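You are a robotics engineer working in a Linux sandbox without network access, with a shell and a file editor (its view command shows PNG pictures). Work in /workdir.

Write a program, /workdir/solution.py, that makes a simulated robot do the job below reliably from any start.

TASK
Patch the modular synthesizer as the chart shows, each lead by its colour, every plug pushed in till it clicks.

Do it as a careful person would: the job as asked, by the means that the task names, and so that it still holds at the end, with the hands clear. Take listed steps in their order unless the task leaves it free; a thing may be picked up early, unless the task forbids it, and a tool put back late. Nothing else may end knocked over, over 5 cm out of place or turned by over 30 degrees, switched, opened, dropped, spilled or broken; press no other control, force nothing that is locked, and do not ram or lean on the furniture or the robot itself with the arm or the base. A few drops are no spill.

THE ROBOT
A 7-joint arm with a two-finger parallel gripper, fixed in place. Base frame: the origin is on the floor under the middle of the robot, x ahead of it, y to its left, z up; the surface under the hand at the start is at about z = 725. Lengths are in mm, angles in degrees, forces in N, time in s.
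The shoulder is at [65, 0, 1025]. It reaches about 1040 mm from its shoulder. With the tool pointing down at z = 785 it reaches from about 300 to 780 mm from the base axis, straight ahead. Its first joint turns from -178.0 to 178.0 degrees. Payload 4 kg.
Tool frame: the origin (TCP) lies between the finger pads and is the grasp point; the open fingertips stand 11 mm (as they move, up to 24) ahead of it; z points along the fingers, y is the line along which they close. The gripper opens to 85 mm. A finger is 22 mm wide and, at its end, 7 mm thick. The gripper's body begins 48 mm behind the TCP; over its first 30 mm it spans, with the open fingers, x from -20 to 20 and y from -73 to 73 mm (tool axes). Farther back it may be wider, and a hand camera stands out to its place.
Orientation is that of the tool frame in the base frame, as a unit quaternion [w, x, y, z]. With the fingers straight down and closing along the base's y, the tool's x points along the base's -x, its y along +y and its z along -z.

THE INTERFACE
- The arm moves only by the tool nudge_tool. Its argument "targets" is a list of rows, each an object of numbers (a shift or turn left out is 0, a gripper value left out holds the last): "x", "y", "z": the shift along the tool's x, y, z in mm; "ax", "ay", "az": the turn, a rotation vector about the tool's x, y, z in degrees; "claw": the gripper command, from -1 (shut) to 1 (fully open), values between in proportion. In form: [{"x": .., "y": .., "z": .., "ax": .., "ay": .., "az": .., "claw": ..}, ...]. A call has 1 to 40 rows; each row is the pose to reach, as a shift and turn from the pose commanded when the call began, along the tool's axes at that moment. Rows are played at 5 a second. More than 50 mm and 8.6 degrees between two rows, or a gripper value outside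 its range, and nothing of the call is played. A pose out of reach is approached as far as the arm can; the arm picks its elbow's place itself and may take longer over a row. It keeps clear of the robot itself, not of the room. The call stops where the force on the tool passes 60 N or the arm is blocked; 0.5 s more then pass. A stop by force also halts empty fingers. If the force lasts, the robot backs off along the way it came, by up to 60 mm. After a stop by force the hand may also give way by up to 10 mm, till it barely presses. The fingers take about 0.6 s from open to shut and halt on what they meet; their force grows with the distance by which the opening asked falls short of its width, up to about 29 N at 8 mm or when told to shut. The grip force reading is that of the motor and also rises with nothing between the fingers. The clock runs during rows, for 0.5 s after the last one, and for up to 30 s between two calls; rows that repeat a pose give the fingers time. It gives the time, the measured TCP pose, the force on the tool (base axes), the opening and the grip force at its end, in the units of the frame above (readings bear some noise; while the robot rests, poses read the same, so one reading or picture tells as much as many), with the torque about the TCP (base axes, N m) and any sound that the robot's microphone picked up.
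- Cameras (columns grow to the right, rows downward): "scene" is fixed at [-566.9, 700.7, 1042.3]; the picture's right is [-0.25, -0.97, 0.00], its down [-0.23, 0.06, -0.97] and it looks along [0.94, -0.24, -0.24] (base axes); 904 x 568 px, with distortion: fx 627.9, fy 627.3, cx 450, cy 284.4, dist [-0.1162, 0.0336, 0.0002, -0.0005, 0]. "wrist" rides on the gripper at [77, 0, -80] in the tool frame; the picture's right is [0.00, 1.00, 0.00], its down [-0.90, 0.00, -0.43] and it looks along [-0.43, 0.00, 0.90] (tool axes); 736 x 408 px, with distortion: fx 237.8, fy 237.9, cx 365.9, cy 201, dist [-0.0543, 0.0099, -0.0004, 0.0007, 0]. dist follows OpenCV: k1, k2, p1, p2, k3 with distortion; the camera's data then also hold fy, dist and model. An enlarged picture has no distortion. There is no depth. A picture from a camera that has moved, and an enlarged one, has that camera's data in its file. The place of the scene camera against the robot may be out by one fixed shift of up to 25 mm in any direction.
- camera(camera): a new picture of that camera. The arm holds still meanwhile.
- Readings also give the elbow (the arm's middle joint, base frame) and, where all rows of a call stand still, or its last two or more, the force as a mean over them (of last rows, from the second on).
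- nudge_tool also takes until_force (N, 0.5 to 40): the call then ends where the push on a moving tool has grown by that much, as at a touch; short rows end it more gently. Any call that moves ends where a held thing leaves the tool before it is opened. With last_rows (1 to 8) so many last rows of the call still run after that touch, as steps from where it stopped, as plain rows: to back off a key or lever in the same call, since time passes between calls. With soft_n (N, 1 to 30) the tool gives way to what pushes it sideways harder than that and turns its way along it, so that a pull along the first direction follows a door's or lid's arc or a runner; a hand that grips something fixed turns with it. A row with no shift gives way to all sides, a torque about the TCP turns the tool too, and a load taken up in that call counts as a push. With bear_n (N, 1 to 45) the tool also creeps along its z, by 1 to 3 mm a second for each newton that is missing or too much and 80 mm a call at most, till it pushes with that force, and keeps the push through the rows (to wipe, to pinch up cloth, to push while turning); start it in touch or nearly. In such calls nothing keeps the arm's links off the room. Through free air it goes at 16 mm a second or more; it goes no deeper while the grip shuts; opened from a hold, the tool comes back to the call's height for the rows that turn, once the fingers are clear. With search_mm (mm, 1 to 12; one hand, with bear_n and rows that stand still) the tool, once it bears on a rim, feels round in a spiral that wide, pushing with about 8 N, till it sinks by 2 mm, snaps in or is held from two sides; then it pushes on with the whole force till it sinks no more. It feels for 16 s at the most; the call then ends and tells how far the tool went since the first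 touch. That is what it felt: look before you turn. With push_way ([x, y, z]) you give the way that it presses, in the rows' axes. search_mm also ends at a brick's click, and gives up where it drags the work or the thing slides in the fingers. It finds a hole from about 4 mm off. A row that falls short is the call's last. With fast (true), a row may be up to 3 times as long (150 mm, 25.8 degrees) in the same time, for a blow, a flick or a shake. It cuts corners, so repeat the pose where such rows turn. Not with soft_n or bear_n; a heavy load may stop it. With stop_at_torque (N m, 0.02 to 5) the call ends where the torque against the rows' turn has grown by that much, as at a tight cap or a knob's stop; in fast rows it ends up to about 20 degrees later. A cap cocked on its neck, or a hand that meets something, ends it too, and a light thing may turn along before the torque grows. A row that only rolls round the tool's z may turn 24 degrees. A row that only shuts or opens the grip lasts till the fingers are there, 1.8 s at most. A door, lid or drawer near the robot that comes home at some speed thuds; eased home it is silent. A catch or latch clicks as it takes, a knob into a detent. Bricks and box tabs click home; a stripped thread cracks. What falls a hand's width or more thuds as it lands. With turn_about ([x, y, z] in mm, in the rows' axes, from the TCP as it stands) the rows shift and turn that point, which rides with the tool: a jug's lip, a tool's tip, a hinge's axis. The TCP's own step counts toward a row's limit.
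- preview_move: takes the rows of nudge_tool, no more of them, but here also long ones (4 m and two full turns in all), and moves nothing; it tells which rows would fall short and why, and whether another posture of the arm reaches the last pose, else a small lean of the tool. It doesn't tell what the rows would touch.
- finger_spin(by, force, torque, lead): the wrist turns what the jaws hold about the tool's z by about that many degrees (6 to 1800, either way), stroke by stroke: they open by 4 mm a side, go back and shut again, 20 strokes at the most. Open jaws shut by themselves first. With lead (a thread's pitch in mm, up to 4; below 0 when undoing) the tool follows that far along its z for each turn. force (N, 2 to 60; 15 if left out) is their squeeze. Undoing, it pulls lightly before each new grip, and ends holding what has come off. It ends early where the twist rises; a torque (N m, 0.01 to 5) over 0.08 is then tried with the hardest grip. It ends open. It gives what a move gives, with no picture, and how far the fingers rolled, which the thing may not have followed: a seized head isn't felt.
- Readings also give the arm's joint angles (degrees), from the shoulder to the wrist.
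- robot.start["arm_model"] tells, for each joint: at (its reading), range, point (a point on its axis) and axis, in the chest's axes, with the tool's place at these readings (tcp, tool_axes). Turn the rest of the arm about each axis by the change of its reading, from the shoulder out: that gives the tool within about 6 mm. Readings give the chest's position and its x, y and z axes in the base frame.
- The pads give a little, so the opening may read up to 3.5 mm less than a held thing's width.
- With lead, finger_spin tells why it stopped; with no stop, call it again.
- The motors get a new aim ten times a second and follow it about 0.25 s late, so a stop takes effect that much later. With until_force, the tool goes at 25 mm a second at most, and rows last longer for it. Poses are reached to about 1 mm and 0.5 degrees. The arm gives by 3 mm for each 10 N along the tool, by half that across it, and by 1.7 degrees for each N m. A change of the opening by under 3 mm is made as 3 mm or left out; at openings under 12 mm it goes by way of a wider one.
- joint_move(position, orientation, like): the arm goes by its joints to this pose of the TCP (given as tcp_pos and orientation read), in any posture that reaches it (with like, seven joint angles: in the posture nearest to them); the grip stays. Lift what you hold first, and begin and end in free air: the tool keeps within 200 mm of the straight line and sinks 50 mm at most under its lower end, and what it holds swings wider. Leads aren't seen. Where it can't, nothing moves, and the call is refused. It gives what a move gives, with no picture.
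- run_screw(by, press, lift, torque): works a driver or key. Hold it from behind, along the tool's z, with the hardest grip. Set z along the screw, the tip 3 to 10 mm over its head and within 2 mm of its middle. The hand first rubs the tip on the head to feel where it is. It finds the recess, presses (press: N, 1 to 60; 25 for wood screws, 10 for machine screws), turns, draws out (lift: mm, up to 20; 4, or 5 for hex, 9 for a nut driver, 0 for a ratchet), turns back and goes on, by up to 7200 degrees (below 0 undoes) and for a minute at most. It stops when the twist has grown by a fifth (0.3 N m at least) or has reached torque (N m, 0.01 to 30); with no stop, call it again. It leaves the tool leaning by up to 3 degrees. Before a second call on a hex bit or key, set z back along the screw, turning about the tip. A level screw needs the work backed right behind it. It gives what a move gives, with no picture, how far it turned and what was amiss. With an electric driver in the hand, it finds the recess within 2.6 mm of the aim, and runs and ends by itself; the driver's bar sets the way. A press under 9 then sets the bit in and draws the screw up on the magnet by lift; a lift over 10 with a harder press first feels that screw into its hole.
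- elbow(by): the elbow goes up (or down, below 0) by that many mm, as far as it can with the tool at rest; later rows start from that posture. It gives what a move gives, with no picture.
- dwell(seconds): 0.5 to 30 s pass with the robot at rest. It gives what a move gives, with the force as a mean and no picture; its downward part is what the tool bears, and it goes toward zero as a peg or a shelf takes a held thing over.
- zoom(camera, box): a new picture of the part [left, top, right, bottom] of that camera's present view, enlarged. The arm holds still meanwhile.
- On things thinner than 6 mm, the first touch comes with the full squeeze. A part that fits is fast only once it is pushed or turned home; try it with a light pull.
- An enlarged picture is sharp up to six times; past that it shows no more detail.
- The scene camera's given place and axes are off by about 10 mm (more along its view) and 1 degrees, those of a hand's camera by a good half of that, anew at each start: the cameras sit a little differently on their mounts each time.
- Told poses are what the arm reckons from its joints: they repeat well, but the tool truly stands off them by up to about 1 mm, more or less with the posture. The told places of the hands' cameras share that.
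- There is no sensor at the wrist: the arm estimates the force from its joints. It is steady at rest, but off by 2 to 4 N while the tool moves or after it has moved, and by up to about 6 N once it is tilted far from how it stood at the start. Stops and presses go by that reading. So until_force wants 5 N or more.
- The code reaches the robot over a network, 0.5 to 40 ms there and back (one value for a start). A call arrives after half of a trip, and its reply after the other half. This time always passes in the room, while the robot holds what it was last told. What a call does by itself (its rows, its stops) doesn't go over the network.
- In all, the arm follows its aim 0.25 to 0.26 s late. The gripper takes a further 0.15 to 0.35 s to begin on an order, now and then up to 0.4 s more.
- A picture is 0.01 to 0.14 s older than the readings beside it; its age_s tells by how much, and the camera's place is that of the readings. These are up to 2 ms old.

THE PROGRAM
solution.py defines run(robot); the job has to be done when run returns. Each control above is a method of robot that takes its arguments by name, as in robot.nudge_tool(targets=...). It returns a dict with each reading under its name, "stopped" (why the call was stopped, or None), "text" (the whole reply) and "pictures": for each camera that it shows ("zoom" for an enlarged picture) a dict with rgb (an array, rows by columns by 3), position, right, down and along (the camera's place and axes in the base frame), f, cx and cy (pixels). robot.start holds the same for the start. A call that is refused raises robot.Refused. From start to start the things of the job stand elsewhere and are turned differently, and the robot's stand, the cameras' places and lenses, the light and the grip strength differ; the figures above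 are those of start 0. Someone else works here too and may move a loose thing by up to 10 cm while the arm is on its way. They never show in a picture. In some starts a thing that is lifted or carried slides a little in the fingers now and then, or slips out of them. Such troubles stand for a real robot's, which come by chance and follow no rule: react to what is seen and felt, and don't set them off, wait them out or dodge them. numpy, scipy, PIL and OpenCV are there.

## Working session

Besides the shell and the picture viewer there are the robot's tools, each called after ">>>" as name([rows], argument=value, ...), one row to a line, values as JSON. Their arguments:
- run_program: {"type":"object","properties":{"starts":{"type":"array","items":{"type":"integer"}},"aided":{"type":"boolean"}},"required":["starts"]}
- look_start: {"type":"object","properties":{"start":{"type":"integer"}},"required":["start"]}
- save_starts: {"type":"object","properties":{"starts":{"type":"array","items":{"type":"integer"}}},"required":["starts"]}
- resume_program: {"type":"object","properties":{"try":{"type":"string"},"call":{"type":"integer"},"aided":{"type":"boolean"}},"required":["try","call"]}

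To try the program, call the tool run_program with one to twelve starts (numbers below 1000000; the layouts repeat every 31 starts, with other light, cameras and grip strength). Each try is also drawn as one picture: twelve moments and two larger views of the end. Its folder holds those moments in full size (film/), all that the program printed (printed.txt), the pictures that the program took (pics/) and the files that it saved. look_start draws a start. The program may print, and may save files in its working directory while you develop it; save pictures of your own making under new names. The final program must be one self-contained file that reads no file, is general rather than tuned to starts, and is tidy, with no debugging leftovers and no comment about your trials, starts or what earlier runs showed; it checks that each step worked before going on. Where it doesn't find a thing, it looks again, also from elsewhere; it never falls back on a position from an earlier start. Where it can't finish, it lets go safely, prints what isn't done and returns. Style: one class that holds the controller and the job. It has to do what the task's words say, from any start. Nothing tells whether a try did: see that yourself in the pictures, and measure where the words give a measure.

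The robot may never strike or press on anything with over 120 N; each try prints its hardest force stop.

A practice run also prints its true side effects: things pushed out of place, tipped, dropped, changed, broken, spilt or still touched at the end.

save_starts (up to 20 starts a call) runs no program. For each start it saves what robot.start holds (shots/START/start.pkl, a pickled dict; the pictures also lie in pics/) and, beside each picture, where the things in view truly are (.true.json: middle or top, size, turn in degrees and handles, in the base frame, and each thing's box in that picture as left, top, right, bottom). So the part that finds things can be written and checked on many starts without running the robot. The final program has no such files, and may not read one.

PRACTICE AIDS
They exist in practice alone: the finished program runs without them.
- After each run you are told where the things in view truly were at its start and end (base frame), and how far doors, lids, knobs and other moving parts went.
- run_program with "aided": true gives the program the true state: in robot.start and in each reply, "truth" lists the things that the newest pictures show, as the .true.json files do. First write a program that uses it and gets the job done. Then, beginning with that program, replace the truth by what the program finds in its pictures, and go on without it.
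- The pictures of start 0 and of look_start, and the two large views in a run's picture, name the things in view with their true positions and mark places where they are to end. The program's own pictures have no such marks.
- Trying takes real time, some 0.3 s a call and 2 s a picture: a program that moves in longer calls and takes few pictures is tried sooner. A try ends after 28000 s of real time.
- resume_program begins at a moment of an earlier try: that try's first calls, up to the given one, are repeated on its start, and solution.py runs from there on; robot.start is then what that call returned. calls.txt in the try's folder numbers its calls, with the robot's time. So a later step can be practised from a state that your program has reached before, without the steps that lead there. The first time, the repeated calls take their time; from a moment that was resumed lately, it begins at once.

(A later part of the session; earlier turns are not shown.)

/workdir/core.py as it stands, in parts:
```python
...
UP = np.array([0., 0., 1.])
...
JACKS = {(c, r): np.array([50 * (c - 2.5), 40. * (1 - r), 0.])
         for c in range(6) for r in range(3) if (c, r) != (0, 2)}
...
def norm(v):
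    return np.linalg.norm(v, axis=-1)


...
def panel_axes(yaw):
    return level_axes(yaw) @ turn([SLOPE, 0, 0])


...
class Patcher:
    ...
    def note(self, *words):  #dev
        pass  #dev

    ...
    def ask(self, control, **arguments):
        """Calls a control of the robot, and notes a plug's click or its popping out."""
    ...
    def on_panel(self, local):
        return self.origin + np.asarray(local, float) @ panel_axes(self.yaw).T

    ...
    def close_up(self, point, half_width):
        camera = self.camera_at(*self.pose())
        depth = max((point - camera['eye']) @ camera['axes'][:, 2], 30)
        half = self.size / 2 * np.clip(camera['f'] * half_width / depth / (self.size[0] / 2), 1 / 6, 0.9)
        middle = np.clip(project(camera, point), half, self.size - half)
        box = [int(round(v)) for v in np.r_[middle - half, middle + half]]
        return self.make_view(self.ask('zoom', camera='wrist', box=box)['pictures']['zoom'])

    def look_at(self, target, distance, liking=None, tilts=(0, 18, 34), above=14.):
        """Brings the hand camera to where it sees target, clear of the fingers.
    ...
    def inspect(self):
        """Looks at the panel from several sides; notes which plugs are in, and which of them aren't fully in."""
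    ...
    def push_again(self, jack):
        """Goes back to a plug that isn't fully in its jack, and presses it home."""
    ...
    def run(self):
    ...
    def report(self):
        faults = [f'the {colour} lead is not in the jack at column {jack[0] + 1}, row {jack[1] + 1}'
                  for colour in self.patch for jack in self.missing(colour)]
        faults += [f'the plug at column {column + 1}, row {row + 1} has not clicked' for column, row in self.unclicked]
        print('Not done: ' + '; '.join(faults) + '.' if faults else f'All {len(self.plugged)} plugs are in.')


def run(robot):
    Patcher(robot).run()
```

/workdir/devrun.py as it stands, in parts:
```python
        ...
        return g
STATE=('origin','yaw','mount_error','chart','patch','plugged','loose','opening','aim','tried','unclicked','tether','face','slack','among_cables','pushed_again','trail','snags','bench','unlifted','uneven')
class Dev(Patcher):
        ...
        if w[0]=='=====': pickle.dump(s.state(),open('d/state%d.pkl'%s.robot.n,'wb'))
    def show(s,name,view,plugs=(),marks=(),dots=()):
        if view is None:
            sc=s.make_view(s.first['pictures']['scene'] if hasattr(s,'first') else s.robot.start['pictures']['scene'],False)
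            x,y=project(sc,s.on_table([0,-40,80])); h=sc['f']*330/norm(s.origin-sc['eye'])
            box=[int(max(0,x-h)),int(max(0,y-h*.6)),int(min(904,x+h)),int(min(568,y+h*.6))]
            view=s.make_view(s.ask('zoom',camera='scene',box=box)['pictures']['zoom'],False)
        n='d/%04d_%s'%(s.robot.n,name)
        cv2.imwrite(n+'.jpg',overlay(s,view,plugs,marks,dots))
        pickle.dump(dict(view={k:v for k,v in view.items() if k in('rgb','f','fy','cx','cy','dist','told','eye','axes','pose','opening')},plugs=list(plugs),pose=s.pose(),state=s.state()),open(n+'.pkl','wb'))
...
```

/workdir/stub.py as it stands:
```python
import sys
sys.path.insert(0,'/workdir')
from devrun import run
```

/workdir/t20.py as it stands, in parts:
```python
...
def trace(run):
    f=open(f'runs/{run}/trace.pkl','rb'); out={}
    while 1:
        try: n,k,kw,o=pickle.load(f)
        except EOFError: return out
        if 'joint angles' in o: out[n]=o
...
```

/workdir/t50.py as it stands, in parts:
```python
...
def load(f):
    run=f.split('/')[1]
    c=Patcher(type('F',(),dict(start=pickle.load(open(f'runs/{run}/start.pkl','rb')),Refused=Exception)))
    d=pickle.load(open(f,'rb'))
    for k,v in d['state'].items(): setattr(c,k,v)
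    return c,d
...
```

```bash
cd /workdir; ls runs | tail -30; grep -h "push\b" -A0 runs/024_start*/log.txt | head -5; grep -B1 -A4 "touch" runs/024_start57/log.txt | grep -v held | head -70
```

```text
024_start59
024_start60
024_start61
024_start62
024_start63
024_start64
024_start65
024_start66
024_start67
024_start68
025_start29
025_start44
025_start50
025_start57
025_start60
025_start63
025_start67
025_start91
026_start69
026_start70
026_start71
026_start72
026_start73
026_start74
026_start75
026_start76
026_start77
026_start78
026_start79
026_start80
91 push [-0.3 0.4 -9.3] [0.3 -0.7 8.7] None
92 push [-0.2 0.5 -12.1] [0.3 -0.8 9.2] None
--
93 push [-0.5 0.4 -14.3] [0.2 -0.6 8.6] snap
--
89 above [0.2 0.1 11.4] True [0.19 -0.02 -0.00] [-0.8 0.0 1.7]
90 touch [-0.1 0.1 -7.4] [-2.4 0.2 4.6] None
91 push [-0.3 0.4 -9.3] [0.3 -0.7 8.7] None
92 push [-0.2 0.5 -12.1] [0.3 -0.8 9.2] None
93 HEARD snap
93 push [-0.5 0.4 -14.3] [0.2 -0.6 8.6] snap
--
136 above [-0.2 -0.2 8.4] False [0.00 0.00 0.00] [-0.1 -0.2 1.7]
137 touch [0.1 -0.2 -7.1] [-0.7 0.1 7.0] None
138 push [0.3 -0.0 -9.0] [-1.6 0.0 10.7] None
139 push [0.3 0.3 -9.8] [-1.1 -2.3 16.8] None
140 HEARD snap
140 push [0.3 0.1 -13.6] [-0.6 -2.7 12.9] snap
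--
198    move ended stopped in row 8: the force on the tool changed by as much as was asked; the commanded pos 0.00 [1.6 1.9 -3.3] [-12 49 -16 76 9 73 -10]
198 touch [-0.5 -0.3 -5.9] [-1.7 0.5 -3.7] None
199 push [-0.6 -0.3 -8.0] [-1.6 0.4 5.1] None
200 push [-0.7 -0.5 -9.0] [-0.7 1.8 6.8] None
201 push [-0.7 -0.4 -9.8] [-2.0 0.6 10.3] None
202 HEARD snap
--
261 above [0.3 -0.1 11.5] True [-0.04 -0.10 0.00] [-0.40 0.58 1.49]
262 touch [-0.1 -0.6 -7.6] [-0.6 1.4 5.9] None
263 push [0.2 -0.5 -9.5] [-0.7 0.9 10.9] None
264 push [0.3 -0.7 -12.0] [-1.1 -1.1 8.9] None
265 HEARD snap
265 push [0.7 -0.3 -14.7] [-2.5 -0.5 9.0] snap
--
353 above [-0.2 -0.1 12.3] False [0.00 0.00 0.00] [0.3 -0.1 3.6]
354 touch [0.2 -0.4 -7.4] [-0.9 -1.7 6.7] None
355 push [0.3 -0.5 -8.8] [-0.1 -1.9 9.4] None
356 push [0.4 -0.1 -9.9] [-0.9 -1.8 13.9] None
357 HEARD snap
357 push [0.5 -0.2 -13.7] [-2.4 0.4 9.2] snap
--
391 above [-0.0 -0.2 11.6] True [-0.01 0.08 -0.00] [-1.6 0.0 1.7]
392 touch [0.0 0.5 -6.9] [-0.5 0.0 5.5] None
393 push [0.3 0.6 -8.9] [-0.6 2.0 8.9] None
394 push [0.4 0.5 -11.7] [0.8 2.2 10.3] None
395 HEARD snap
395 push [0.1 0.6 -13.5] [-1.9 1.5 8.7] snap
--
511 above [-0.4 -0.2 8.0] True [-0.09 0.38 -0.00] [0.6 -0.2 1.8]
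512 touch [-0.0 -0.5 -7.7] [-0.8 -0.9 4.5] None
513 push [-0.1 -0.3 -9.4] [0.9 -1.1 9.1] None
514 push [0.0 -0.4 -9.9] [-0.7 -2.2 9.5] None
515 HEARD snap
515 push [-0.1 -0.4 -14.3] [-1.2 0.0 9.5] snap
--
559    move ended stopped in row 10: the force on the tool changed by as much as was asked; the commanded po 0.00 [-0.60 1.30 0.00] [47 45 -13 133 105 56 -5]
559 touch [0.4 0.4 -5.4] [-1.35 -0.45 0.16] None
560 push [0.6 0.6 -8.4] [-0.1 -2.7 7.6] None
561 push [0.3 0.8 -9.4] [-1.2 -1.8 8.8] None
562 push [0.4 1.1 -10.1] [-2.0 -4.3 13.8] None
563 push [0.8 1.5 -10.6] [-2.1 -5.5 17.6] None
--
664 above [-0.2 0.1 12.5] False [0.00 0.00 0.00] [-2.0 0.0 2.8]
665 touch [-0.4 -0.4 -7.6] [-4.8 0.4 7.3] None
666 push [-0.4 -0.2 -9.6] [-0.9 -2.1 9.7] None
667 push [-0.3 -0.6 -12.7] [-1.4 -0.9 8.1] None
668 HEARD snap
668 push [-0.4 -0.3 -14.2] [0.3 0.6 12.1] snap
--
817    move ended stopped in row 8: the force on the tool changed by as much as was asked; the commanded pos 0.00 [-2.5 1.3 0.2] [61 52 4 127 76 55 -14]
817 touch [0.1 0.5 -1.6] [-1.5 -2.2 1.0] None
818 stands False -1.39
818 missed by [-2.5 -1.2 -0.0]
--
822    move ended stopped in row 6: the force on the tool changed by as much as was asked; the commanded pos 0.00 [-2.4 2.1 -0.1] [58 48 4 130 81 51 -16]
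822 touch [2.6 2.1 -0.8] [-2.3 -2.1 0.7] None
```

```bash
cd /workdir; python - <<'P'
s=open('devrun.py').read()
s=s.replace("'unlifted','uneven')","'unlifted','uneven','proud')")
s=s.replace("    def show(s,name,view,plugs=(),marks=(),dots=()):\n","""    def ask(s,control,**kw):
        r=super().ask(control,**kw); s.truth=r.get('truth'); return r
    def probe(s,name,jack):
        if 'truth' not in s.robot.start: return
        s.close_up(s.on_panel(JACKS[jack]+12*UP),40)
        P=[(np.array(t['centre'])-s.on_panel(JACKS[jack]))@panel_axes(s.yaw) for t in (s.truth or []) if t['name']=='patch plug']
        P=sorted(P,key=lambda p:norm(p[:2]))
        s.note('PROBE',name,jack,P[0] if P else None,s.clicked,s.home)
    def show(s,name,view,plugs=(),marks=(),dots=()):
""")
open('devrun.py','w').write(s)
s=open('exp.py').read()
s+='''
def full(c):
    c.run()
    rng=np.random.default_rng(int(abs(sum(c.reading['tcp_pos']))*10))
    jacks=list(c.plugged)
    c.note('#### FORCED')
    for k in rng.permutation(len(jacks))[:2]:
        if c.reading['t']>2400: break
        c.proud.add(jacks[k]); c.push_again(jacks[k])
    c.inspect(); c.report()
    c.look_at(c.origin,430,tilts=(0,18))
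    for j in jacks: c.probe('end',j)
'''
open('exp.py','w').write(s)
P
cat shots/0/pics/000_wrist.true.json | head -c 1500; echo; python build.py /tmp/f.py; grep -n "def fingers" -A16 core.py
```

```text
{"time_s": 0.0, "things": [{"name": "patch lead", "centre": [-40.0, 581.0, 728.0], "corners": [[-100.0, 630.0, 727.0], [-115.0, 601.0, 727.0], [34.0, 527.0, 731.0], [50.0, 561.0, 731.0]], "top_z": 731.0, "box": [410, 111, 486, 212]}, {"name": "patch plug", "centre": [54.0, 517.0, 731.0], "size": [12.0, 12.0, 48.0], "yaw": 174.0, "tilt": 90, "foot_top_z": [725.0, 737.0], "box": [398, 203, 412, 226]}, {"name": "patch plug", "centre": [70.0, 552.0, 731.0], "size": [12.0, 12.0, 48.0], "yaw": -129.0, "tilt": 90, "foot_top_z": [725.0, 737.0], "box": [416, 212, 431, 234]}, {"name": "patch lead", "centre": [136.0, 780.0, 728.0], "corners": [[81.0, 833.0, 727.0], [168.0, 694.0, 731.0], [200.0, 715.0, 731.0], [105.0, 848.0, 727.0]], "top_z": 731.0, "box": [497, 225, 577, 273]}, {"name": "patch plug", "centre": [180.0, 676.0, 731.0], "size": [12.0, 12.0, 48.0], "yaw": 51.0, "tilt": 90, "foot_top_z": [725.0, 737.0]}, {"name": "patch plug", "centre": [212.0, 696.0, 731.0], "size": [12.0, 12.0, 48.0], "yaw": 85.0, "tilt": 90, "foot_top_z": [725.0, 737.0]}, {"name": "patch lead", "centre": [288.0, 158.0, 728.0], "corners": [[231.0, 229.0, 731.0], [306.0, 84.0, 727.0], [332.0, 96.0, 727.0], [265.0, 246.0, 731.0]], "top_z": 731.0}, {"name": "patch plug", "centre": [221.0, 249.0, 731.0], "size": [12.0, 12.0, 48.0], "yaw": 176.0, "tilt": 90, "foot_top_z": [725.0, 737.0]}, {"name": "patch plug", "centre": [255.0, 266.0, 731.0], "size": [12.0, 12.0, 48.0], "yaw": -177.0, "tilt": 90, "foot_top_z":
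UNDEFINED in swings {'product'}
UNDEFINED in aligned {'product'}
UNDEFINED in judge_seat {'product'}
UNDEFINED in run {'error'}
undefined attrs set() unused set()
lines 2216 long 0
484:    def fingers(self, opening):
485-        self.opening = max(opening, HOLDING)
486-        self.command('nudge_tool', targets=[{'claw': float(np.clip(opening / 42.5 - 1, -1, 1))}])
487-        return self.reading['opening']
488-
489-    def raise_elbow(self):
490-        """Swings the elbow back up, if it has drifted to one side."""
491-        rise = self.raised(self.joints(), 35)[1]
492-        if rise:
493-            before, t, model = self.joints(), self.reading['t'], self.raised(self.joints(), 35)[0]  #dev
494-            try:
495-                self.command('elbow', by=float(rise))
496-            except self.robot.Refused:
497-                pass
498-            self.note('elbow', rise, before, model, self.joints(), self.reading['t'] - t, self.off(self.aim))
499-
500-    def jump(self, p, r, q):
```

```bash
cd /workdir; echo full > mode.txt; cp stub.py solution.py; python -c "import exp"
```

```text
(no output)
```

>>> run_program(starts=[72,76,70,75,78,79], aided=true)

```text
start 72: the program ran to its end; ended at 1925 s after 1374 calls; force stops 0; side effects: none; picture: runs/027_start72/film.png
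truly, at the start (base frame, mm): patch lead middle [91.0, 672.0, 728.0]; patch plug middle [167.0, 589.0, 731.0], turned -103.0 degrees; patch plug middle [191.0, 619.0, 731.0], turned -143.0 degrees; patch lead middle [200.0, 795.0, 728.0]; patch plug middle [280.0, 715.0, 731.0], turned 73.0 degrees; patch plug middle [302.0, 746.0, 731.0], turned 107.0 degrees; patch lead middle [642.0, 204.0, 729.0]; patch plug middle [538.0, 249.0, 731.0], turned 58.0 degrees; patch plug middle [558.0, 280.0, 731.0], turned 56.0 degrees; patch lead middle [129.0, 580.0, 728.0]; patch plug middle [147.0, 469.0, 731.0], turned 19.0 degrees; patch plug middle [183.0, 481.0, 731.0], turned 19.0 degrees; patch lead middle [672.0, 255.0, 729.0]; patch plug middle [621.0, 357.0, 731.0], turned -160.0 degrees; patch plug middle [645.0, 363.0, 731.0], turned -156.0 degrees; patch lead middle [153.0, 740.0, 728.0]
truly, at the end (base frame, mm): patch lead middle [350.0, 508.0, 830.0]; patch plug middle [327.0, 599.0, 804.0], turned 146.0 degrees; patch plug middle [364.0, 565.0, 804.0], turned 137.0 degrees; patch lead middle [316.0, 454.0, 823.0]; patch plug middle [400.0, 530.0, 804.0], turned 36.0 degrees; patch plug middle [312.0, 510.0, 777.0], turned 147.0 degrees; patch lead middle [355.0, 459.0, 846.0]; patch plug middle [437.0, 496.0, 804.0], turned -164.0 degrees; patch plug middle [338.0, 537.0, 790.0], turned 138.0 degrees; patch lead middle [390.0, 436.0, 788.0]; patch plug middle [374.0, 503.0, 790.0], turned -14.0 degrees; patch plug middle [473.0, 462.0, 804.0], turned 85.0 degrees; patch lead middle [361.0, 414.0, 850.0]; patch plug middle [447.0, 435.0, 790.0], turned 117.0 degrees; patch plug middle [385.0, 441.0, 777.0], turned -165.0 degrees; patch lead middle [392.0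, 417.0, 822.0]
All 14 plugs are in.
All 14 plugs are in.
t 1924 real 4406 cpu 261 calls 1374

start 76: the program ran to its end; ended at 1876 s after 1325 calls; force stops 0; side effects: none; picture: runs/027_start76/film.png
truly, at the start (base frame, mm): patch lead middle [41.0, 576.0, 728.0]; patch plug middle [109.0, 485.0, 731.0], turned 155.0 degrees; patch plug middle [135.0, 512.0, 731.0], turned -148.0 degrees; patch lead middle [205.0, 714.0, 728.0]; patch plug middle [228.0, 603.0, 731.0], turned 40.0 degrees; patch plug middle [263.0, 617.0, 731.0], turned 73.0 degrees; patch lead middle [423.0, 152.0, 728.0]; patch plug middle [310.0, 157.0, 731.0], turned -134.0 degrees; patch plug middle [318.0, 194.0, 731.0], turned -126.0 degrees; patch lead middle [-36.0, 419.0, 723.0]; patch plug middle [72.0, 385.0, 731.0], turned -97.0 degrees; patch plug middle [77.0, 423.0, 731.0], turned -97.0 degrees; patch lead middle [662.0, 166.0, 728.0]; patch plug middle [574.0, 238.0, 731.0], turned 73.0 degrees; patch plug middle [603.0, 263.0, 731.0], turned 65.0 degrees; patch lead middle [135.0, 646.0, 728.0]
truly, at the end (base frame, mm): patch lead middle [279.0, 398.0, 803.0]; patch plug middle [326.0, 439.0, 804.0], turned -85.0 degrees; patch plug middle [295.0, 478.0, 804.0], turned 27.0 degrees; patch lead middle [299.0, 321.0, 806.0]; patch plug middle [358.0, 400.0, 804.0], turned 44.0 degrees; patch plug middle [267.0, 392.0, 777.0], turned 119.0 degrees; patch lead middle [368.0, 423.0, 830.0]; patch plug middle [389.0, 361.0, 804.0], turned -27.0 degrees; patch plug middle [297.0, 416.0, 790.0], turned -81.0 degrees; patch lead middle [343.0, 310.0, 783.0]; patch plug middle [420.0, 322.0, 804.0], turned -98.0 degrees; patch plug middle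 [328.0, 377.0, 790.0], turned -49.0 degrees; patch lead middle [318.0, 247.0, 802.0]; patch plug middle [330.0, 314.0, 777.0], turned 13.0 degrees; patch plug middle [390.0, 299.0, 790.0], turned -162.0 degrees; patch lead middle [349.0, 251.0, 804.0]
All 14 plugs are in.
All 14 plugs are in.
t 1876 real 4470 cpu 220 calls 1325

start 70: the program ran to its end; ended at 2006 s after 1439 calls; force stops 0; side effects: none; picture: runs/027_start70/film.png
truly, at the start (base frame, mm): patch lead middle [-1.0, 501.0, 730.0]; patch plug middle [48.0, 400.0, 731.0], turned -167.0 degrees; patch plug middle [79.0, 422.0, 731.0], turned 113.0 degrees; patch lead middle [87.0, 763.0, 728.0]; patch plug middle [147.0, 667.0, 731.0], turned 60.0 degrees; patch plug middle [175.0, 692.0, 731.0], turned 93.0 degrees; patch lead middle [522.0, 170.0, 728.0]; patch plug middle [423.0, 225.0, 731.0], turned -159.0 degrees; patch plug middle [447.0, 255.0, 731.0], turned -153.0 degrees; patch lead middle [-90.0, 565.0, 728.0]; patch plug middle [-10.0, 485.0, 731.0], turned -147.0 degrees; patch plug middle [12.0, 516.0, 731.0], turned -137.0 degrees; patch lead middle [619.0, 263.0, 728.0]; patch lead middle [12.0, 681.0, 728.0]; patch plug middle [95.0, 605.0, 731.0], turned 79.0 degrees; patch plug middle [116.0, 637.0, 731.0], turned 79.0 degrees
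truly, at the end (base frame, mm): patch lead middle [294.0, 496.0, 826.0]; patch plug middle [237.0, 496.0, 804.0], turned -33.0 degrees; patch plug middle [275.0, 463.0, 804.0], turned 178.0 degrees; patch lead middle [261.0, 345.0, 826.0]; patch plug middle [226.0, 406.0, 777.0], turned -15.0 degrees; patch plug middle [313.0, 430.0, 804.0], turned 52.0 degrees; patch lead middle [273.0, 364.0, 804.0]; patch plug middle [350.0, 398.0, 804.0], turned -142.0 degrees; patch plug middle [250.0, 435.0, 790.0], turned -32.0 degrees; patch lead middle [306.0, 340.0, 785.0]; patch plug middle [288.0, 402.0, 790.0], turned 8.0 degrees; patch plug middle [388.0, 365.0, 804.0], turned 26.0 degrees; patch lead middle [317.0, 266.0, 804.0]; patch plug middle [301.0, 341.0, 777.0], turned -43.0 degrees; patch plug middle [364.0, 336.0, 790.0], turned 122.0 degrees; patch lead middle [420.0, 347.0, 846.0]
All 14 plugs are in.
All 14 plugs are in.
t 2005 real 4512 cpu 239 calls 1439

start 75: the program ran to its end; ended at 3079 s after 2089 calls; force stops 1, the hardest at 60 N; side effects: none; picture: runs/027_start75/film.png
truly, at the start (base frame, mm): patch lead middle [298.0, 396.0, 728.0]; patch plug middle [323.0, 286.0, 731.0], turned -166.0 degrees; patch plug middle [358.0, 300.0, 731.0], turned -161.0 degrees; patch lead middle [616.0, 493.0, 728.0]; patch plug middle [646.0, 382.0, 731.0], turned 35.0 degrees; patch plug middle [673.0, 398.0, 731.0], turned 31.0 degrees; patch lead middle [475.0, -211.0, 728.0]; patch plug middle [455.0, -100.0, 731.0], turned 151.0 degrees; patch plug middle [493.0, -99.0, 731.0], turned 157.0 degrees; patch lead middle [362.0, 481.0, 728.0]; patch plug middle [356.0, 368.0, 731.0], turned 162.0 degrees; patch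 plug middle [393.0, 372.0, 731.0], turned 173.0 degrees; patch lead middle [574.0, -194.0, 728.0]; patch plug middle [531.0, -89.0, 731.0], turned 45.0 degrees; patch plug middle [568.0, -80.0, 731.0], turned 37.0 degrees; patch lead middle [510.0, 493.0, 729.0]
truly, at the end (base frame, mm): patch lead middle [415.0, 290.0, 830.0]; patch plug middle [492.0, 239.0, 804.0], turned -117.0 degrees; patch plug middle [490.0, 289.0, 804.0], turned -17.0 degrees; patch lead middle [431.0, 199.0, 869.0]; patch plug middle [493.0, 189.0, 805.0], turned 1.0 degrees; patch plug middle [416.0, 236.0, 777.0], turned 114.0 degrees; patch lead middle [414.0, 176.0, 810.0]; patch plug middle [454.0, 237.0, 790.0], turned 33.0 degrees; patch plug middle [495.0, 139.0, 804.0], turned 163.0 degrees; patch lead middle [416.0, 109.0, 783.0]; patch plug middle [497.0, 89.0, 804.0], turned -70.0 degrees; patch plug middle [455.0, 188.0, 791.0], turned 9.0 degrees; patch lead middle [399.0, 56.0, 839.0]; patch plug middle [461.0, 87.0, 791.0], turned -125.0 degrees; patch plug middle [420.0, 136.0, 777.0], turned -50.0 degrees; patch lead middle [463.0, 96.0, 850.0]
All 14 plugs are in.
All 14 plugs are in.
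t 3078 real 7231 cpu 427 calls 2089

start 78: the program ran to its end; ended at 1732 s after 1207 calls; force stops 0; side effects: none; picture: runs/027_start78/film.png
truly, at the start (base frame, mm): patch lead middle [59.0, 641.0, 728.0]; patch plug middle [149.0, 571.0, 731.0], turned 157.0 degrees; patch plug middle [167.0, 604.0, 731.0], turned -134.0 degrees; patch lead middle [309.0, 771.0, 728.0]; patch plug middle [413.0, 726.0, 731.0], turned 95.0 degrees; patch plug middle [422.0, 763.0, 731.0], turned 128.0 degrees; patch lead middle [640.0, 226.0, 729.0]; patch plug middle [527.0, 262.0, 731.0], turned 89.0 degrees; patch plug middle [554.0, 291.0, 731.0], turned 14.0 degrees; patch lead middle [41.0, 585.0, 728.0]; patch plug middle [112.0, 497.0, 731.0], turned -156.0 degrees; patch plug middle [137.0, 525.0, 731.0], turned -145.0 degrees; patch lead middle [671.0, 271.0, 729.0]; patch plug middle [585.0, 337.0, 731.0], turned -142.0 degrees; patch plug middle [605.0, 369.0, 731.0], turned -140.0 degrees; patch lead middle [164.0, 752.0, 728.0]
truly, at the end (base frame, mm): patch lead middle [259.0, 464.0, 810.0]; patch plug middle [277.0, 540.0, 804.0], turned 53.0 degrees; patch plug middle [318.0, 511.0, 804.0], turned 116.0 degrees; patch lead middle [311.0, 395.0, 863.0]; patch plug middle [358.0, 482.0, 804.0], turned 75.0 degrees; patch plug middle [274.0, 450.0, 777.0], turned 152.0 degrees; patch lead middle [322.0, 407.0, 787.0]; patch plug middle [296.0, 481.0, 790.0], turned -56.0 degrees; patch plug middle [399.0, 453.0, 804.0], turned -172.0 degrees; patch lead middle [375.0, 379.0, 787.0]; patch plug middle [336.0, 452.0, 790.0], turned -54.0 degrees; patch plug middle [440.0, 424.0, 804.0], turned -144.0 degrees; patch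 lead middle [341.0, 364.0, 783.0]; patch plug middle [355.0, 392.0, 777.0], turned -5.0 degrees; patch plug middle [417.0, 393.0, 790.0], turned 121.0 degrees; patch lead middle [439.0, 435.0, 855.0]
All 14 plugs are in.
All 14 plugs are in.
t 1731 real 3855 cpu 207 calls 1207

start 79: the program ran to its end; ended at 1970 s after 1392 calls; force stops 0; side effects: none; picture: runs/027_start79/film.png
truly, at the start (base frame, mm): patch lead middle [96.0, 558.0, 728.0]; patch plug middle [198.0, 511.0, 731.0], turned 100.0 degrees; patch plug middle [208.0, 547.0, 731.0], turned -113.0 degrees; patch lead middle [239.0, 771.0, 728.0]; patch plug middle [288.0, 669.0, 731.0], turned 54.0 degrees; patch plug middle [319.0, 691.0, 731.0], turned 87.0 degrees; patch lead middle [644.0, 139.0, 728.0]; patch plug middle [565.0, 220.0, 731.0], turned -175.0 degrees; patch plug middle [596.0, 242.0, 731.0], turned -169.0 degrees; patch lead middle [161.0, 531.0, 732.0]; patch plug middle [174.0, 420.0, 731.0], turned 18.0 degrees; patch plug middle [210.0, 430.0, 731.0], turned 16.0 degrees; patch lead middle [677.0, 238.0, 728.0]; patch plug middle [596.0, 317.0, 731.0], turned 68.0 degrees; patch plug middle [627.0, 339.0, 731.0], turned 60.0 degrees; patch lead middle [233.0, 547.0, 728.0]
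truly, at the end (base frame, mm): patch lead middle [442.0, 587.0, 849.0]; patch plug middle [411.0, 550.0, 804.0], turned 149.0 degrees; patch plug middle [375.0, 584.0, 804.0], turned 121.0 degrees; patch lead middle [392.0, 436.0, 851.0]; patch plug middle [359.0, 495.0, 777.0], turned 13.0 degrees; patch plug middle [447.0, 515.0, 804.0], turned 40.0 degrees; patch lead middle [388.0, 463.0, 802.0]; patch plug middle [385.0, 522.0, 790.0], turned -32.0 degrees; patch plug middle [482.0, 480.0, 804.0], turned -131.0 degrees; patch lead middle [485.0, 516.0, 832.0]; patch plug middle [421.0, 488.0, 790.0], turned 119.0 degrees; patch plug middle [519.0, 445.0, 804.0], turned -67.0 degrees; patch lead middle [435.0, 347.0, 813.0]; patch plug middle [430.0, 426.0, 777.0], turned -19.0 degrees; patch plug middle [492.0, 418.0, 790.0], turned 163.0 degrees; patch lead middle [459.0, 436.0, 809.0]
All 14 plugs are in.
All 14 plugs are in.
t 1970 real 4185 cpu 220 calls 1392
```

```bash
cd /workdir; ./sum.sh 027_start75; grep -n "move ended" runs/027_start75/log.txt | grep -v "as much as" | cut -c1-260
```

```text
## 027_start75
76 whi1 t73: s2 P30 sh12 >00 t p*5 OK
119 whi2 t125: s1 P40 sh12 >10 t p*3 R p*3 OK
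168 red1 t198: s2 P40 sh12 >40 t p*4 OK
216 red2 t269: s1 c P30 sh12 >21 t p*5 OK
264 ora1 t338: s2 P105 sh12 RG sk35 sh12 RG sk30*2 sh12 RG sk35 sh12 y*2
355 ora1 t488: s1 P30 sh12 >50 t p*4 OK
399 ora2 t558: s0*2 s1 P90 sh12 h SNAG h SNAG h SNAG laid- F(0.80 0.15 [-0.20 -0.04] 0.00)
482 ora2 t678: s1 c P90 sh12 RG sk30 sh3 seek- y*3
539 ora2 t768: s1 P90 sh12 RG sk30*2 sh10 >42 t p*3 OK
617 gre1 t879: s2 P90 sh12 RG sk35*2 sh12 RG sk30*2 sh12 >30 t p*4 R p*4 OK
723 gre2 t1033: s1 c P75 sh12 RG sk30 sh12 >11 t p*4 OK
788 pur1 t1143: s2 P90 sh12 RG sk40 sk45 sh12 RG sk45 sh12 y >32 t p*4 OK
888 pur2 t1282: s1 c P45 sh3 seek
920 pur2 t1323: s1 c CAB P90
963 pur2 t1370: CAB P115 pin2 HAUL h SNAG x s1 c CAB P90 pin3 RG sk30*2 sh12 >41 t p*3 OK F(0.71 0.15 [-0.21 0.29] 0.00)
1107 yel1 t1574: s2 P75 sh12 STOP RG sk30 sh12 >20 t p*4 OK
1171 yel2 t1694: s1 P105 P40 sh0 seek
1196 yel2 t1738: s1 c CAB P90 pin3 RG sk30 sh3 seek sk30 !pop sh3 seek sk30 sh6 y F(0.64 0.15 [-0.28 0.13] 0.00) I*14
1282 yel2 t1865: s1 P30 sh12 >12 t p*4 OK
1330 blu1 t1941: s1 c P90 sk90 sh20
1360 blu1 t1986: s0*9
1404 blu1 t2032: s0*7 s1 c CAB P90 pin2 RG-
1473 blu1 t2142: s1 c P75 sh12 RG sk35 sh0 seek-
1511 blu1 t2208: s1 P105 sh12 RG sk30 sh0 seek-
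1544 blu1 t2267: s2 P105 sh12 RG sk35 sh0 seek- y F(0.67 0.15 [-0.27 0.24] 0.00) I*14
1613 blu1 t2376: s2 c P75 sh12 RG sk35 sh0 seek-
1656 blu1 t2451: s2 c*2 P75 sh12 RG sk30 sh12 h SNAG h SNAG h SNAG y*4 RG sk30 sh12 RG sk30 sh12 y F(0.67 0.15 [-0.38 -0.08] 0.00)
1777 blu1 t2671: s1 c P35 sh12 >51 t p*5 OK
1833 blu2 t2767: s0*2 s1 c CAB P90 pin4 RG-
1891 blu2 t2853: s0*2 s1 c P45 sh12 RG sk30 sh12 >31 t p*2 t p*4 R p*5 OK F(0.64 0.15 [-0.24 0.21] 0.00) I*14 F(0.64 0.15 [-0.14 0.06] 0.00) I*14
539:1132    move ended stopped in row 11: the force on the tool passed its limit at 60 N (the readings are from a 0.00 [1.3 -0.5 2.7] [51 62 4 59 7 51 -53]
```

```bash
cd /workdir; for s in 72 76 70 75 78 79; do echo "## $s"; python - $s <<'P'
import sys,re
out={}
L=open(f'/workdir/runs/027_start{sys.argv[1]}/log.txt').read().split('\n')
forced=False
for l in L:
    if 'FORCED' in l: forced=True
    if ' PROBE ' in l:
        m=re.search(r'PROBE (.*?) \((\d) (\d)\) (\[.*?\]|None) (\w+) (\w+)',l)
        v=m.group(4)
        if v!='None':
            p=[float(x) for x in v.strip('[]').split()]
            v='%.1f'%(p[2]) if (p[0]**2+p[1]**2)**.5<6 else '?'
        out.setdefault(m.group(2)+m.group(3),[]).append(('F' if forced and m.group(1)!='end' else '')+{'entered':'e','pressed':'p','before repair':'B','repaired':'R','end':'='}[m.group(1)]+v+('' if m.group(6)=='True' or m.group(1) in('end','before repair') else '*'))
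print(' | '.join(k+' '+' '.join(v) for k,v in out.items()))
P
done
```

```text
## 72
50 e?* p? =? | 42 e? p? =? | 21 e9.7 p9.7 =9.7 | 40 e9.9* p9.9 =9.9 | 00 e10.0 p10.0 =10.0 | 10 e9.8 p9.8 =9.8 | 31 e? p? =? | 51 e? p? FB? FR? =? | 11 e10.2 p10.2 =9.7 | 30 e9.9 p9.9 =9.9 | 32 e9.9 p9.9 =10.4 | 41 e9.5 p9.5 FB9.8 FR9.3 =9.5 | 20 e10.1 p10.1 =10.1 | 12 e10.3 p10.3 =10.3
## 76
30 e10.9 p10.9 =10.9 | 11 e10.5 p10.5 =10.5 | 21 e10.8 p10.8 FB10.6 FR10.6 =10.6 | 40 e11.0 p11.0 FB11.0 FR11.0 =11.0 | 00 e10.9 p10.9 =10.9 | 10 e11.0 p11.0 =11.0 | 42 e? p? =? | 50 e? p? =? | 51 e? p? =? | 31 e? p? =? | 20 e11.1 p11.1 =10.9 | 12 e11.5 p11.5 =11.5 | 41 e10.8 p10.8 =10.8 | 32 e11.2* p11.4 =11.4
## 70
00 e15.0* p9.8 =9.9 | 10 e9.9 p9.9 =10.0 | 21 e10.0 p10.0 =9.7 | 40 e10.0* p10.0 =10.1 | 50 e? p? =? | 42 e? p? =? | 30 e9.9 p9.9 FB10.1 FR10.1 =10.1 | 11 e9.4 p9.4 =9.7 | 51 e9.8 p9.8 =? | 31 e9.9 p9.9 =? | 20 e9.8 p9.8 =10.0 | 12 e10.3 p10.3 =10.3 | 32 e10.4 p10.4 =10.4 | 41 e9.8 p9.8 FB9.8 FR9.6 =9.8
## 75
00 e10.0 p10.0 =10.0 | 10 e14.4* p10.3 =10.0 | 40 e10.1 p10.1 =10.1 | 21 e9.8 p9.8 =11.0 | 50 e? p? =? | 42 e? p? =? | 30 e15.2* p10.2 =10.2 | 11 e9.8 p9.8 =9.8 | 32 e10.5 p10.5 =10.5 | 41 e10.0 p10.0 =10.2 | 20 e9.9 p9.9 =11.2 | 12 e10.3 p10.3 =10.6 | 51 e? p? =? | 31 e?* p? =?
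## 78
50 e?* p? =? | 42 e?* p? =? | 21 e14.6* p9.5 =9.5 | 40 e10.0 p10.0 =9.8 | 11 e9.6 p9.6 =9.3 | 30 e9.8 p9.8 =9.8 | 41 e9.5* p9.3 FB9.6 FR9.3 =9.8 | 32 e14.2* p10.0 =10.2 | 00 e9.9 p9.9 =9.9 | 10 e10.0 p10.0 =9.8 | 51 e? p? =? | 31 e?* p? =? | 20 e9.9 p9.9 =9.9 | 12 e10.1 p10.1 FB10.1 FR10.1 =10.1
## 79
31 e9.5* p9.5 =? | 51 e?* p? =? | 40 e9.6 p9.6 =9.6 | 21 e9.2 p9.2 =9.2 | 50 e? p? =? | 42 e?* p? =? | 00 e9.8 p9.8 =9.8 | 10 e13.8* p9.5 FB9.8 FR9.5 =9.5 | 30 e9.6 p9.6 =9.8 | 11 e9.2 p9.2 =9.4 | 32 e9.9 p9.9 =10.1 | 41 e9.5 p9.5 =9.5 | 20 e9.6 p9.6 =9.6 | 12 e10.1 p10.1 FB10.1 FR10.1 =10.1
```

```bash
cd /workdir; sed -n 520,560p runs/027_start75/log.txt | cut -c1-220; echo ...; grep -n "seat " runs/027_start75/log.txt | tail -28 | cut -c1-120
```

```text
1094 PROBE entered (4 1) [-0.3 -0.4 10.0] True True
1095 PROBE pressed (4 1) [-0.3 -0.4 10.0] True True
1095 INSERTED purple (4 1) True [2 36 18 122 -64 44 6] 1558.20
1106 went [48 -8 -0 130 24 44 -62] [42 -9 -5 131 23 43 -60] 1573.60
1107 FOLLOW 0.71 0.15 [-0.21 0.29 0.00] 0.00
1107 ===== yellow ((1 2) (2 0)) 1573.60
1113 went [34 44 -0 61 0 64 -2] [30 44 -8 61 6 64 -6] 1579.60
1114 face 0.00
1114 watch 0.05 0.15 [-0.2 96.1 0.0] -28.10
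1116 in sight yellow (0.68 0.62) ((0.83 True [-230.5 220.4 6.0] [0.95 0.30 0.00]) (0.83 True [-215.1 193.3 6.0] [0.93 0.36 0.00]))
1116 costs (170.00 154.07) (0.00 0.00)
1116    to table 0 [-320.2 94.3 28.0] [0.04 1.00 -0.00] False
1120 plan 135.41 75 [40 79 -0 22 14 84 -109] None
1122 hover [0.83 0.83] 0.83 [-214.8 192.9 6.2] [0.93 0.36 0.00] [43 77 18 16 -3 92 -105]
1124 at grasp [0.64 0.13 -0.45] [1.30 0.30 0.80]
1125 straddling [0.78] [0.78] [0.84 -0.16 -1.10] 1.85
1126 shut 12.00 30.60
1128 held 0.67 tip [25.8 0.3 27.0] angle 78.04 0.08 was [24.8 -0.0 27.8] 75.27
1128    to table 0 [-320.4 95.2 28.1] [0.04 1.00 -0.00] True
1132    move ended stopped in row 11: the force on the tool passed its limit at 60 N (the readings are from a 0.00 [1.3 -0.5 2.7] [51 62 4 59 7 51 -53]
1132 down 8.38 6.72 12.00
1133    to table 0 [-226.8 96.0 29.9] [0.53 0.85 -0.00] True
1137 down 1.26 -0.06 12.00
1137 laid True [-223.9 99.5 8.7] [0.5 0.9 1.7]
1138 REGRIP (None [-223.9 99.5 6.0] [0.53 0.85 0.00])
1141 skimmed 30 [0.25 -0.16 -0.21] [1.20 -0.60 0.40]
1142 straddling [0.71] [0.71] [-0.7 0.2 -3.8] 8.19
1143 shut 12.00 28.90
1145 held 0.53 tip [3.9 -0.2 45.5] angle 27.15 -0.81 was [7.2 -0.0 46.8] 30.14
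1146 elbow 49.07 [86 74 44 72 21 54 -108] [73 67 16 72 51 65 -126] [72 68 13 71 53 66 -127] 4.00 0.98
1152 carry (2 0) [-0.01 0.46 0.89] 35.28 [13 33 -16 89 6 66 -28]
1154 face 0.57
1157 held 0.64 tip [3.3 -0.0 46.1] angle 24.57 -0.56 was [3.9 -0.2 45.5] 27.15
1158 above [0.1 0.2 8.8] True [0.13 -0.21 -0.00] [-1.46 1.37 0.67]
1159 touch [0.0 -0.9 -8.2] [0.2 -1.9 4.6] None
1160 push [0.1 -0.9 -9.5] [1.4 -2.7 6.5] None
1161 push [0.1 -1.2 -10.5] [2.3 -1.7 11.0] None
1162 HEARD snap
1162 push [0.3 -1.1 -14.5] [-0.3 -0.4 6.2] snap
1163 push [0.3 -1.2 -15.0] [1.2 0.3 10.8] None
1165 PROBE entered (2 0) [-0.0 0.7 9.9] True True
...
1073:2038 seat (0 0) white 0.40 0.00 0.00 False True
1074:2038 seat (1 0) white 0.46 0.00 0.00 False True
1075:2038 seat (1 1) green 0.60 0.00 0.00 False True
1076:2038 seat (3 0) green 0.64 0.00 0.00 False True
1077:2038 seat (1 2) yellow 0.69 0.00 0.00 False True
1078:2038 seat (2 0) yellow 0.72 1.00 0.04 False True
1079:2038 seat (2 1) red 0.68 1.00 0.03 False True
1080:2038 seat (4 0) red 0.68 0.00 0.00 False True
1081:2038 seat (3 1) blue 0.59 0.00 0.00 False True
1082:2038 seat (5 1) blue 0.50 0.00 0.00 False True
1083:2038 seat (3 2) purple 0.48 0.25 0.00 False True
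1084:2038 seat (4 1) purple 0.44 0.00 0.00 False True
1085:2038 seat (4 2) orange 0.48 0.00 0.00 False True
1086:2038 seat (5 0) orange 0.66 0.00 0.00 False True
1095:2069 seat (0 0) white 0.39 0.25 0.01 False True
1096:2069 seat (1 0) white 0.45 0.00 0.00 False True
1097:2069 seat (1 1) green 0.60 0.00 0.00 False True
1098:2069 seat (3 0) green 0.64 0.00 0.00 False True
1099:2069 seat (1 2) yellow 0.70 0.00 0.00 False True
1100:2069 seat (2 0) yellow 0.71 1.25 0.05 False True
1101:2069 seat (2 1) red 0.69 1.00 0.04 False True
1102:2069 seat (4 0) red 0.67 0.25 0.00 False True
1103:2069 seat (3 1) blue 0.58 0.00 0.00 False True
1104:2069 seat (5 1) blue 0.51 0.00 0.00 False True
1105:2069 seat (3 2) purple 0.48 0.00 0.00 False True
1106:2069 seat (4 1) purple 0.44 0.75 0.00 False True
1107:2069 seat (4 2) orange 0.48 0.00 0.00 False True
1108:2069 seat (5 0) orange 0.66 0.00 0.00 False True
```

```bash
cd /workdir; ./sum.sh 027_start72 027_start76 027_start70 027_start78 027_start79 | grep -E "##|STOP|!|SNAG|NOENT|REPAIR|sh0|UNCL|NOWAY" | cut -c1-200; grep -h "HEARD" runs/027_*/log.txt | awk '{print $3,$4,$5}' | sort | uniq -c
```

```text
## 027_start72
1003 pur2 t1396: s1 c P75 sh12 RG sk30 sh0 seek-
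1054 pur2 t1482: y*5 s1 c P75 sh12 RG sk30 sh0 seek-
1230 yel2 t1754: s1 c P30 sh12 >12 t p*4 OK F(0.62 0.15 [0.03 0.27] 0.00) y I*14 REPAIR >51 R p*2 REPAIR >41 R p*2 F(0.62 0.15 [-0.29 0.42] 0.00) y*6 I*14 y
## 027_start76
451 whi2 t583: s1 c P40 mv sh0 seek-
1099 pur2 t1586: s0*2 s1 P120 sh12 RG sk45 sh0 seek- y
1141 pur2 t1649: s1 P105 sh12 RG sk30 sh12 >32 t p*4 R p*2 OK F(0.64 0.15 [0.36 -0.04] 0.00) I*14 REPAIR >21 R p REPAIR >40 R p*2 F(0.65 0.15 [0.22 -0.14] 0.00) I*14
## 027_start70
204 whi2 t261: s1 P90 sh12 RG sk30 sh12 RG sk30 sh12 STOP h y
685 gre2 t978: s0*2 s1 c STOP*2 P45 sh12 STOP h STOP SNAG F(0.76 0.15 [-0.35 0.14] 0.00)
1255 pur2 t1816: s1 c P30 sh12 >41 t p*5 OK F(0.62 0.15 [-0.11 -0.39] 0.00) I*14 REPAIR >41 R p REPAIR >30 R p*2 F(0.63 0.15 [-0.26 0.18] 0.00) I*14
## 027_start78
1050 yel2 t1548: s0 s1 c P35 sh12 >12 t p*4 OK F(0.63 0.15 [-0.18 0.36] 0.00) I*14 REPAIR >12 R p*2 REPAIR >41 R p F(0.65 0.15 [-0.02 0.11] 0.00) I*14
## 027_start79
387 ora2 t501: s1 P105 sh12 STOP h
492 whi1 t653: s2 P30 sh12 >00 t p*7 t*4 NOENT >00 t p*4 OK y*2 F(0.73 0.15 [0.02 -0.57] 0.00)
716 gre2 t993: s0 s1 c P45 sh0 seek y
1047 pur2 t1466: s1 P90 sh12 RG sk35*2 sh7 seek sk35 sh12 >41 t*2 NOENT >41 t*2 NOENT y*2 F(0.64 0.15 [-0.27 -0.62] 0.20)
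1244 yel2 t1793: s1 c P30 sh12 >12 t p*4 OK F(0.58 0.15 [0.14 -0.08] 0.20) I*14 REPAIR >12 R p*2 REPAIR >10 R p*2 F(0.59 0.15 [-0.01 0.18] 0.00) I*14
      1 pop  
     84 snap  
```

```bash
cd /workdir; grep -h "move ended" runs/027_start7[09]/log.txt | grep -v "as much as" | cut -c1-240; python - <<'P'
import pickle,numpy as np
f=open('/workdir/runs/027_start75/trace.pkl','rb')
while True:
    try: n,k,kw,o=pickle.load(f)
    except EOFError: break
    if 1126<=n<=1134:
        print(n,k,len(kw.get('targets',[])),{a:b for a,b in kw.items() if a!='targets'},o.get('tcp_pos'),o.get('joint angles'),o.get('elbow'),o.get('t'))
        if n==1132:
            print(o['text'][:900]); 
            for t in kw['targets']: print({a:round(b,1) for a,b in t.items()})
P
ls runs/027_start75/d | awk -F_ '$1>1100 && $1<1145' | grep jpg; grep -n "def lay_down" -B2 -A75 core.py
```

```text
248    move ended stopped in row 2: the held thing left the tool; the commanded pose is now the measured one 0.00 [2.0 0.8 0.4] [61 80 -26 51 -29 78 120]
708    move ended stopped in row 5: the arm was blocked (upper arm on something outside); the commanded pose 0.00 [0.7 -0.7 -2.2] [-29 58 -58 128 -67 -9 67]
711    move ended stopped in row 3: the arm was blocked (upper arm on something outside); the commanded pose 0.00 [1.8 -1.2 -0.1] [-26 56 -55 124 49 6 -51]
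727    move ended stopped in row 1: the arm was blocked (upper arm on something outside); the commanded pose 0.00 [-0.20 -1.30 -1.00] [-20 63 -52 124 -77 -7 77]
729    move ended stopped in row 1: the arm was blocked (upper arm on something outside); the commanded pose 0.00 [2.1 -0.6 -1.8] [-20 63 -53 124 -76 -8 76]
425    move ended stopped in row 16: the held thing left the tool; the commanded pose is now the measured on 0.00 [1.00 0.30 -1.50] [24 45 -18 90 33 49 76]
1126 nudge_tool 1 {} [642.9, 389.2, 752.2] [42.8, 78.3, 17.9, 22.9, -3.4, 83.7, -105.0] [365.9, 276.0, 1109.0] 1596.7
1127 nudge_tool 6 {'until_force': 8} [643.2, 389.5, 802.2] [42.4, 75.7, 18.0, 19.4, -3.2, 89.5, -104.2] [365.8, 271.2, 1127.1] 1599.4
1129 preview_move 16 {} None None None None
1130 nudge_tool 21 {'until_force': 8} [555.1, 457.3, 852.3] [51.5, 57.1, 9.8, 51.3, 3.4, 68.1, -68.8] [284.9, 274.1, 1252.1] 1608.4
1131 nudge_tool 17 {'until_force': 8} [518.5, 485.7, 788.6] [52.6, 57.5, 4.4, 63.0, 6.5, 52.3, -54.2] [280.2, 279.1, 1251.2] 1613.5
1132 nudge_tool 11 {'until_force': 11} [545.0, 487.5, 759.6] [51.0, 61.9, 4.5, 58.8, 6.6, 51.2, -52.6] [298.1, 285.1, 1221.9] 1616.2
t: 1616.2
tcp_pos: [545.0, 487.5, 759.6]
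orientation: [-0.002, 0.994, 0.004, 0.107]
wrist_force: [1.3, -0.5, 2.7]
ft_torque: [0.0, 0.15, 0.14]
opening: 12.0
finger_force: 31.4
joint angles: [51.0, 61.9, 4.5, 58.8, 6.6, 51.2, -52.6]
elbow: [298.1, 285.1, 1221.9]
joints allow a turn about the tool's z of: [150.0, -250.0]
chest position: [0.1, -0.2, 1024.7]
chest axes: [[1.0, 0.0, 0.0], [0.0, 1.0, 0.0], [0.0, 0.0, 1.0]]
stops so far: 1, the hardest at 60 N
stopped in row 11: the force on the tool passed its limit at 60 N (the readings are from after the stop); the commanded pose is now the measured one
{'x': 2.8, 'y': -0.1, 'z': 4.0, 'ax': -0.0, 'ay': 0.1, 'az': -0.0}
{'x': 5.7, 'y': -0.2, 'z': 8.1, 'ax': -0.1, 'ay': 0.1, 'az': -0.1}
{'x': 8.5, 'y': -0.3, 'z': 12.1, 'ax': -0.1, 'ay': 0.2, 'az': -0.1}
{'x': 11.3, 'y': -0.4, 'z': 16.2, 'ax': -0.1, 'ay': 0.2, 'az': -0.1}
{'x': 14.2, 'y': -0.4, 'z': 20.2, 'ax': -0.1, 'ay': 0.3, 'az': -0.2}
{'x': 17.0, 'y': -0.5, 'z': 24.2, 'ax': -0.2, 'ay': 0.3, 'az': -0.2}
{'x': 19.8, 'y': -0.6, 'z': 28.3, 'ax': -0.2, 'ay': 0.4, 'az': -0.2}
{'x': 19.0, 'y': -0.6, 'z': 32.2, 'ax': -0.2, 'ay': 0.4, 'az': -0.2}
{'x': 18.2, 'y': -0.6, 'z': 36.1, 'ax': -0.2, 'ay': 0.4, 'az': -0.2}
{'x': 17.4, 'y': -0.6, 'z': 40.0, 'ax': -0.2, 'ay': 0.4, 'az': -0.2}
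{'x': 17.4, 'y': -0.6, 'z': 40.0, 'ax': -0.2, 'ay': 0.4, 'az': -0.2}
1133 nudge_tool 5 {'until_force': 8} [544.5, 488.3, 799.4] [51.0, 58.8, 4.4, 57.7, 6.5, 55.3, -51.9] [290.9, 276.9, 1242.1] 1618.5
1134 preview_move 15 {} None None None None
1107_follow.jpg
1114_survey_yellow.jpg
1115_examine_yellow.jpg
1116_examine_yellow.jpg
1122_hover_yellow.jpg
1125_straddle_yellow.jpg
1128_held_yellow.jpg
1142_straddle_yellow.jpg
1858-        self.move((p[max(free - 1, 0)], r), step=5, until_force=11)
1859-
1860:    def lay_down(self, colour, held, onward=False):
1861-        """Lays the held plug on the table or, failing that, on what is below; tells whether it is on the table."""
1862-        self.raise_elbow()
1863-        for tries in (1, 2, 3):
1864-            way = self.way_to_table(colour, held, self.aim, self.joints(), onward)
1865-            there = way is not None and self.travel(way[0], 25, 7)
1866-            if there:
1867-                self.raise_elbow()
1868-                self.move((way[1][0] + 12 * UP, way[1][1]), way[1], step=5, settle=1, until_force=11)
1869-                self.note('down', self.off(way[1]), self.pose()[0][2] - way[1][0][2], self.reading['opening'])
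1870-                if self.pose()[0][2] < way[1][0][2] + 4.5 or tries == 3 or not self.holds():
1871-                    break
1872-                self.uneven.append(way[1][0] + way[1][1] @ held[0])
1873-                self.shift(40 * UP)
1874-            elif self.trail and tries < 3:
1875-                self.retrace()
1876-            else:
1877-                self.lower()
1878-                break
1879-        self.note('laid', there, self.table_place(self.pose()[0] + self.pose()[1] @ held[0]), self.force())
1880-        self.loose[colour] = [(1., self.pose()[0] + self.pose()[1] @ held[0])]
1881-        return there and self.off(way[1]) < 12 and self.reading['opening'] > 1
1882-
1883-    def regrip(self, colour, held):
1884-        """Lays the held plug down and takes it again from behind, the fingers round it. Gives the hold, or None."""
1885-        if not self.lay_down(colour, held, self.holds() and held[1][0] > 0):
1886-            return None
1887-        by_barrel = self.holds()
1888-        self.fingers(CAGE if by_barrel else OPEN)
1889-        self.slack = self.slack if by_barrel else TETHER
1890-        (p, r), q = self.pose(), self.joints()
1891-        plug = self.as_laid(colour, held, (p, r)) if by_barrel else self.examine(colour, p + r @ held[0], 45.)
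1892-        self.note('REGRIP', plug and (plug.get('match'), self.table_place(plug['middle']), plug['way'] @ level_axes(self.yaw)))
1893-        if not plug:
1894-            return None
1895-        plans = self.direct_plans(plug, q, r[:, 1]) + ([] if by_barrel else self.indirect_plans(plug, q, r[:, 1]))
1896-        for grasp in self.regrips(plug, plans, self.aim, q):
1897-            if self.in_reach([(grasp['p'], grasp['r'])]):
1898-                self.tried.append((plug['middle'], grasp['r']))
1899-                return self.lift(plug, grasp['angle']) if self.skim(grasp) else None
1900-        return None
1901-
1902-    def fit_held(self, view, colour, middle, way, y):
1903-        """Where a picture shows the plug that was last at this place between the pads, which close along y.
1904-
1905-        Gives its middle, its way, and how well it shows. If it shows well nowhere, it is left where it was.
1906-        """
1907-        across = unit(np.cross(y, way))
1908-        tinted = None if colour == 'white' else colour
1909-
1910-        def likeness(middles, ways, gap):
1911-            """Edges across the plug count extra, as the pads' edges run along it wherever it is."""
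1912-            edges, parts = self.edge_match(view, middles, ways, gap)
1913-            return (self.plug_match(view, tinted, middles, ways, gap) + 0.1 * edges[:, parts == POINT].mean(1)
1914-                    + 0.4 * np.minimum(edges[:, parts == INNER].mean(1), 0.15))
1915-
1916-        def merit(fit):
1917-            return fit[2] + likeness(fit[0][None], fit[1][None], 0.8)[0]
1918-
1919-        best = kept = self.trace_plug(view, middle, way, [0.3 * way, 0.2 * across, 0.4 * y], [0.008 * across, 0.01 * y])
1920-        highest = merit(kept) + 0.12
1921-        near = np.arange(-9, 12.1, 0.75), np.arange(-36, 55, 3), [0], [-0.6, 0, 0.6], [0]
1922-        deep = np.arange(-12, 12.1, 1.), np.arange(-32, 49, 4), [0], [0], np.arange(-12, 12.1, 2.)
1923-        skewed = np.arange(-20, 12.1, 1.), np.arange(-40, 81, 4), [-18, -13, -8, -4, 0, 4, 8, 13, 18], [0], [0]
1924-        for ranges, gap, skewing in ((near, 0.8, 0.02), (deep, 0.8, 0.02), (skewed, 1., 0.05)):
1925-            slide, tilt, skew, side, depth = (a.reshape(-1, 1) for a in np.meshgrid(*ranges))
1926-            ways = unit(np.cos(np.radians(tilt)) * way + np.sin(np.radians(tilt)) * across + np.radians(skew) * y)
1927-            middles = middle - 6 * way + (6 + slide) * ways + side * y + depth * across
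1928-            score = likeness(middles, ways, gap)
1929-            score -= 0.04 * np.sqrt((np.abs(slide) + np.abs(depth)) / 3 + np.abs(tilt) / 8.6)[:, 0]
1930-            for _ in range(3):
1931-                k = score.argmax()
1932-                aside = unit(np.cross(y, ways[k]))
1933-                fit = self.trace_plug(view, middles[k], ways[k], [2 * ways[k], 1.2 * aside, 0.6 * y],
1934-                                      [0.08 * aside, skewing * y])
1935-                value = merit(fit) - 0.002 * between(fit[1], way) - 0.006 * abs(depth[k, 0])
```

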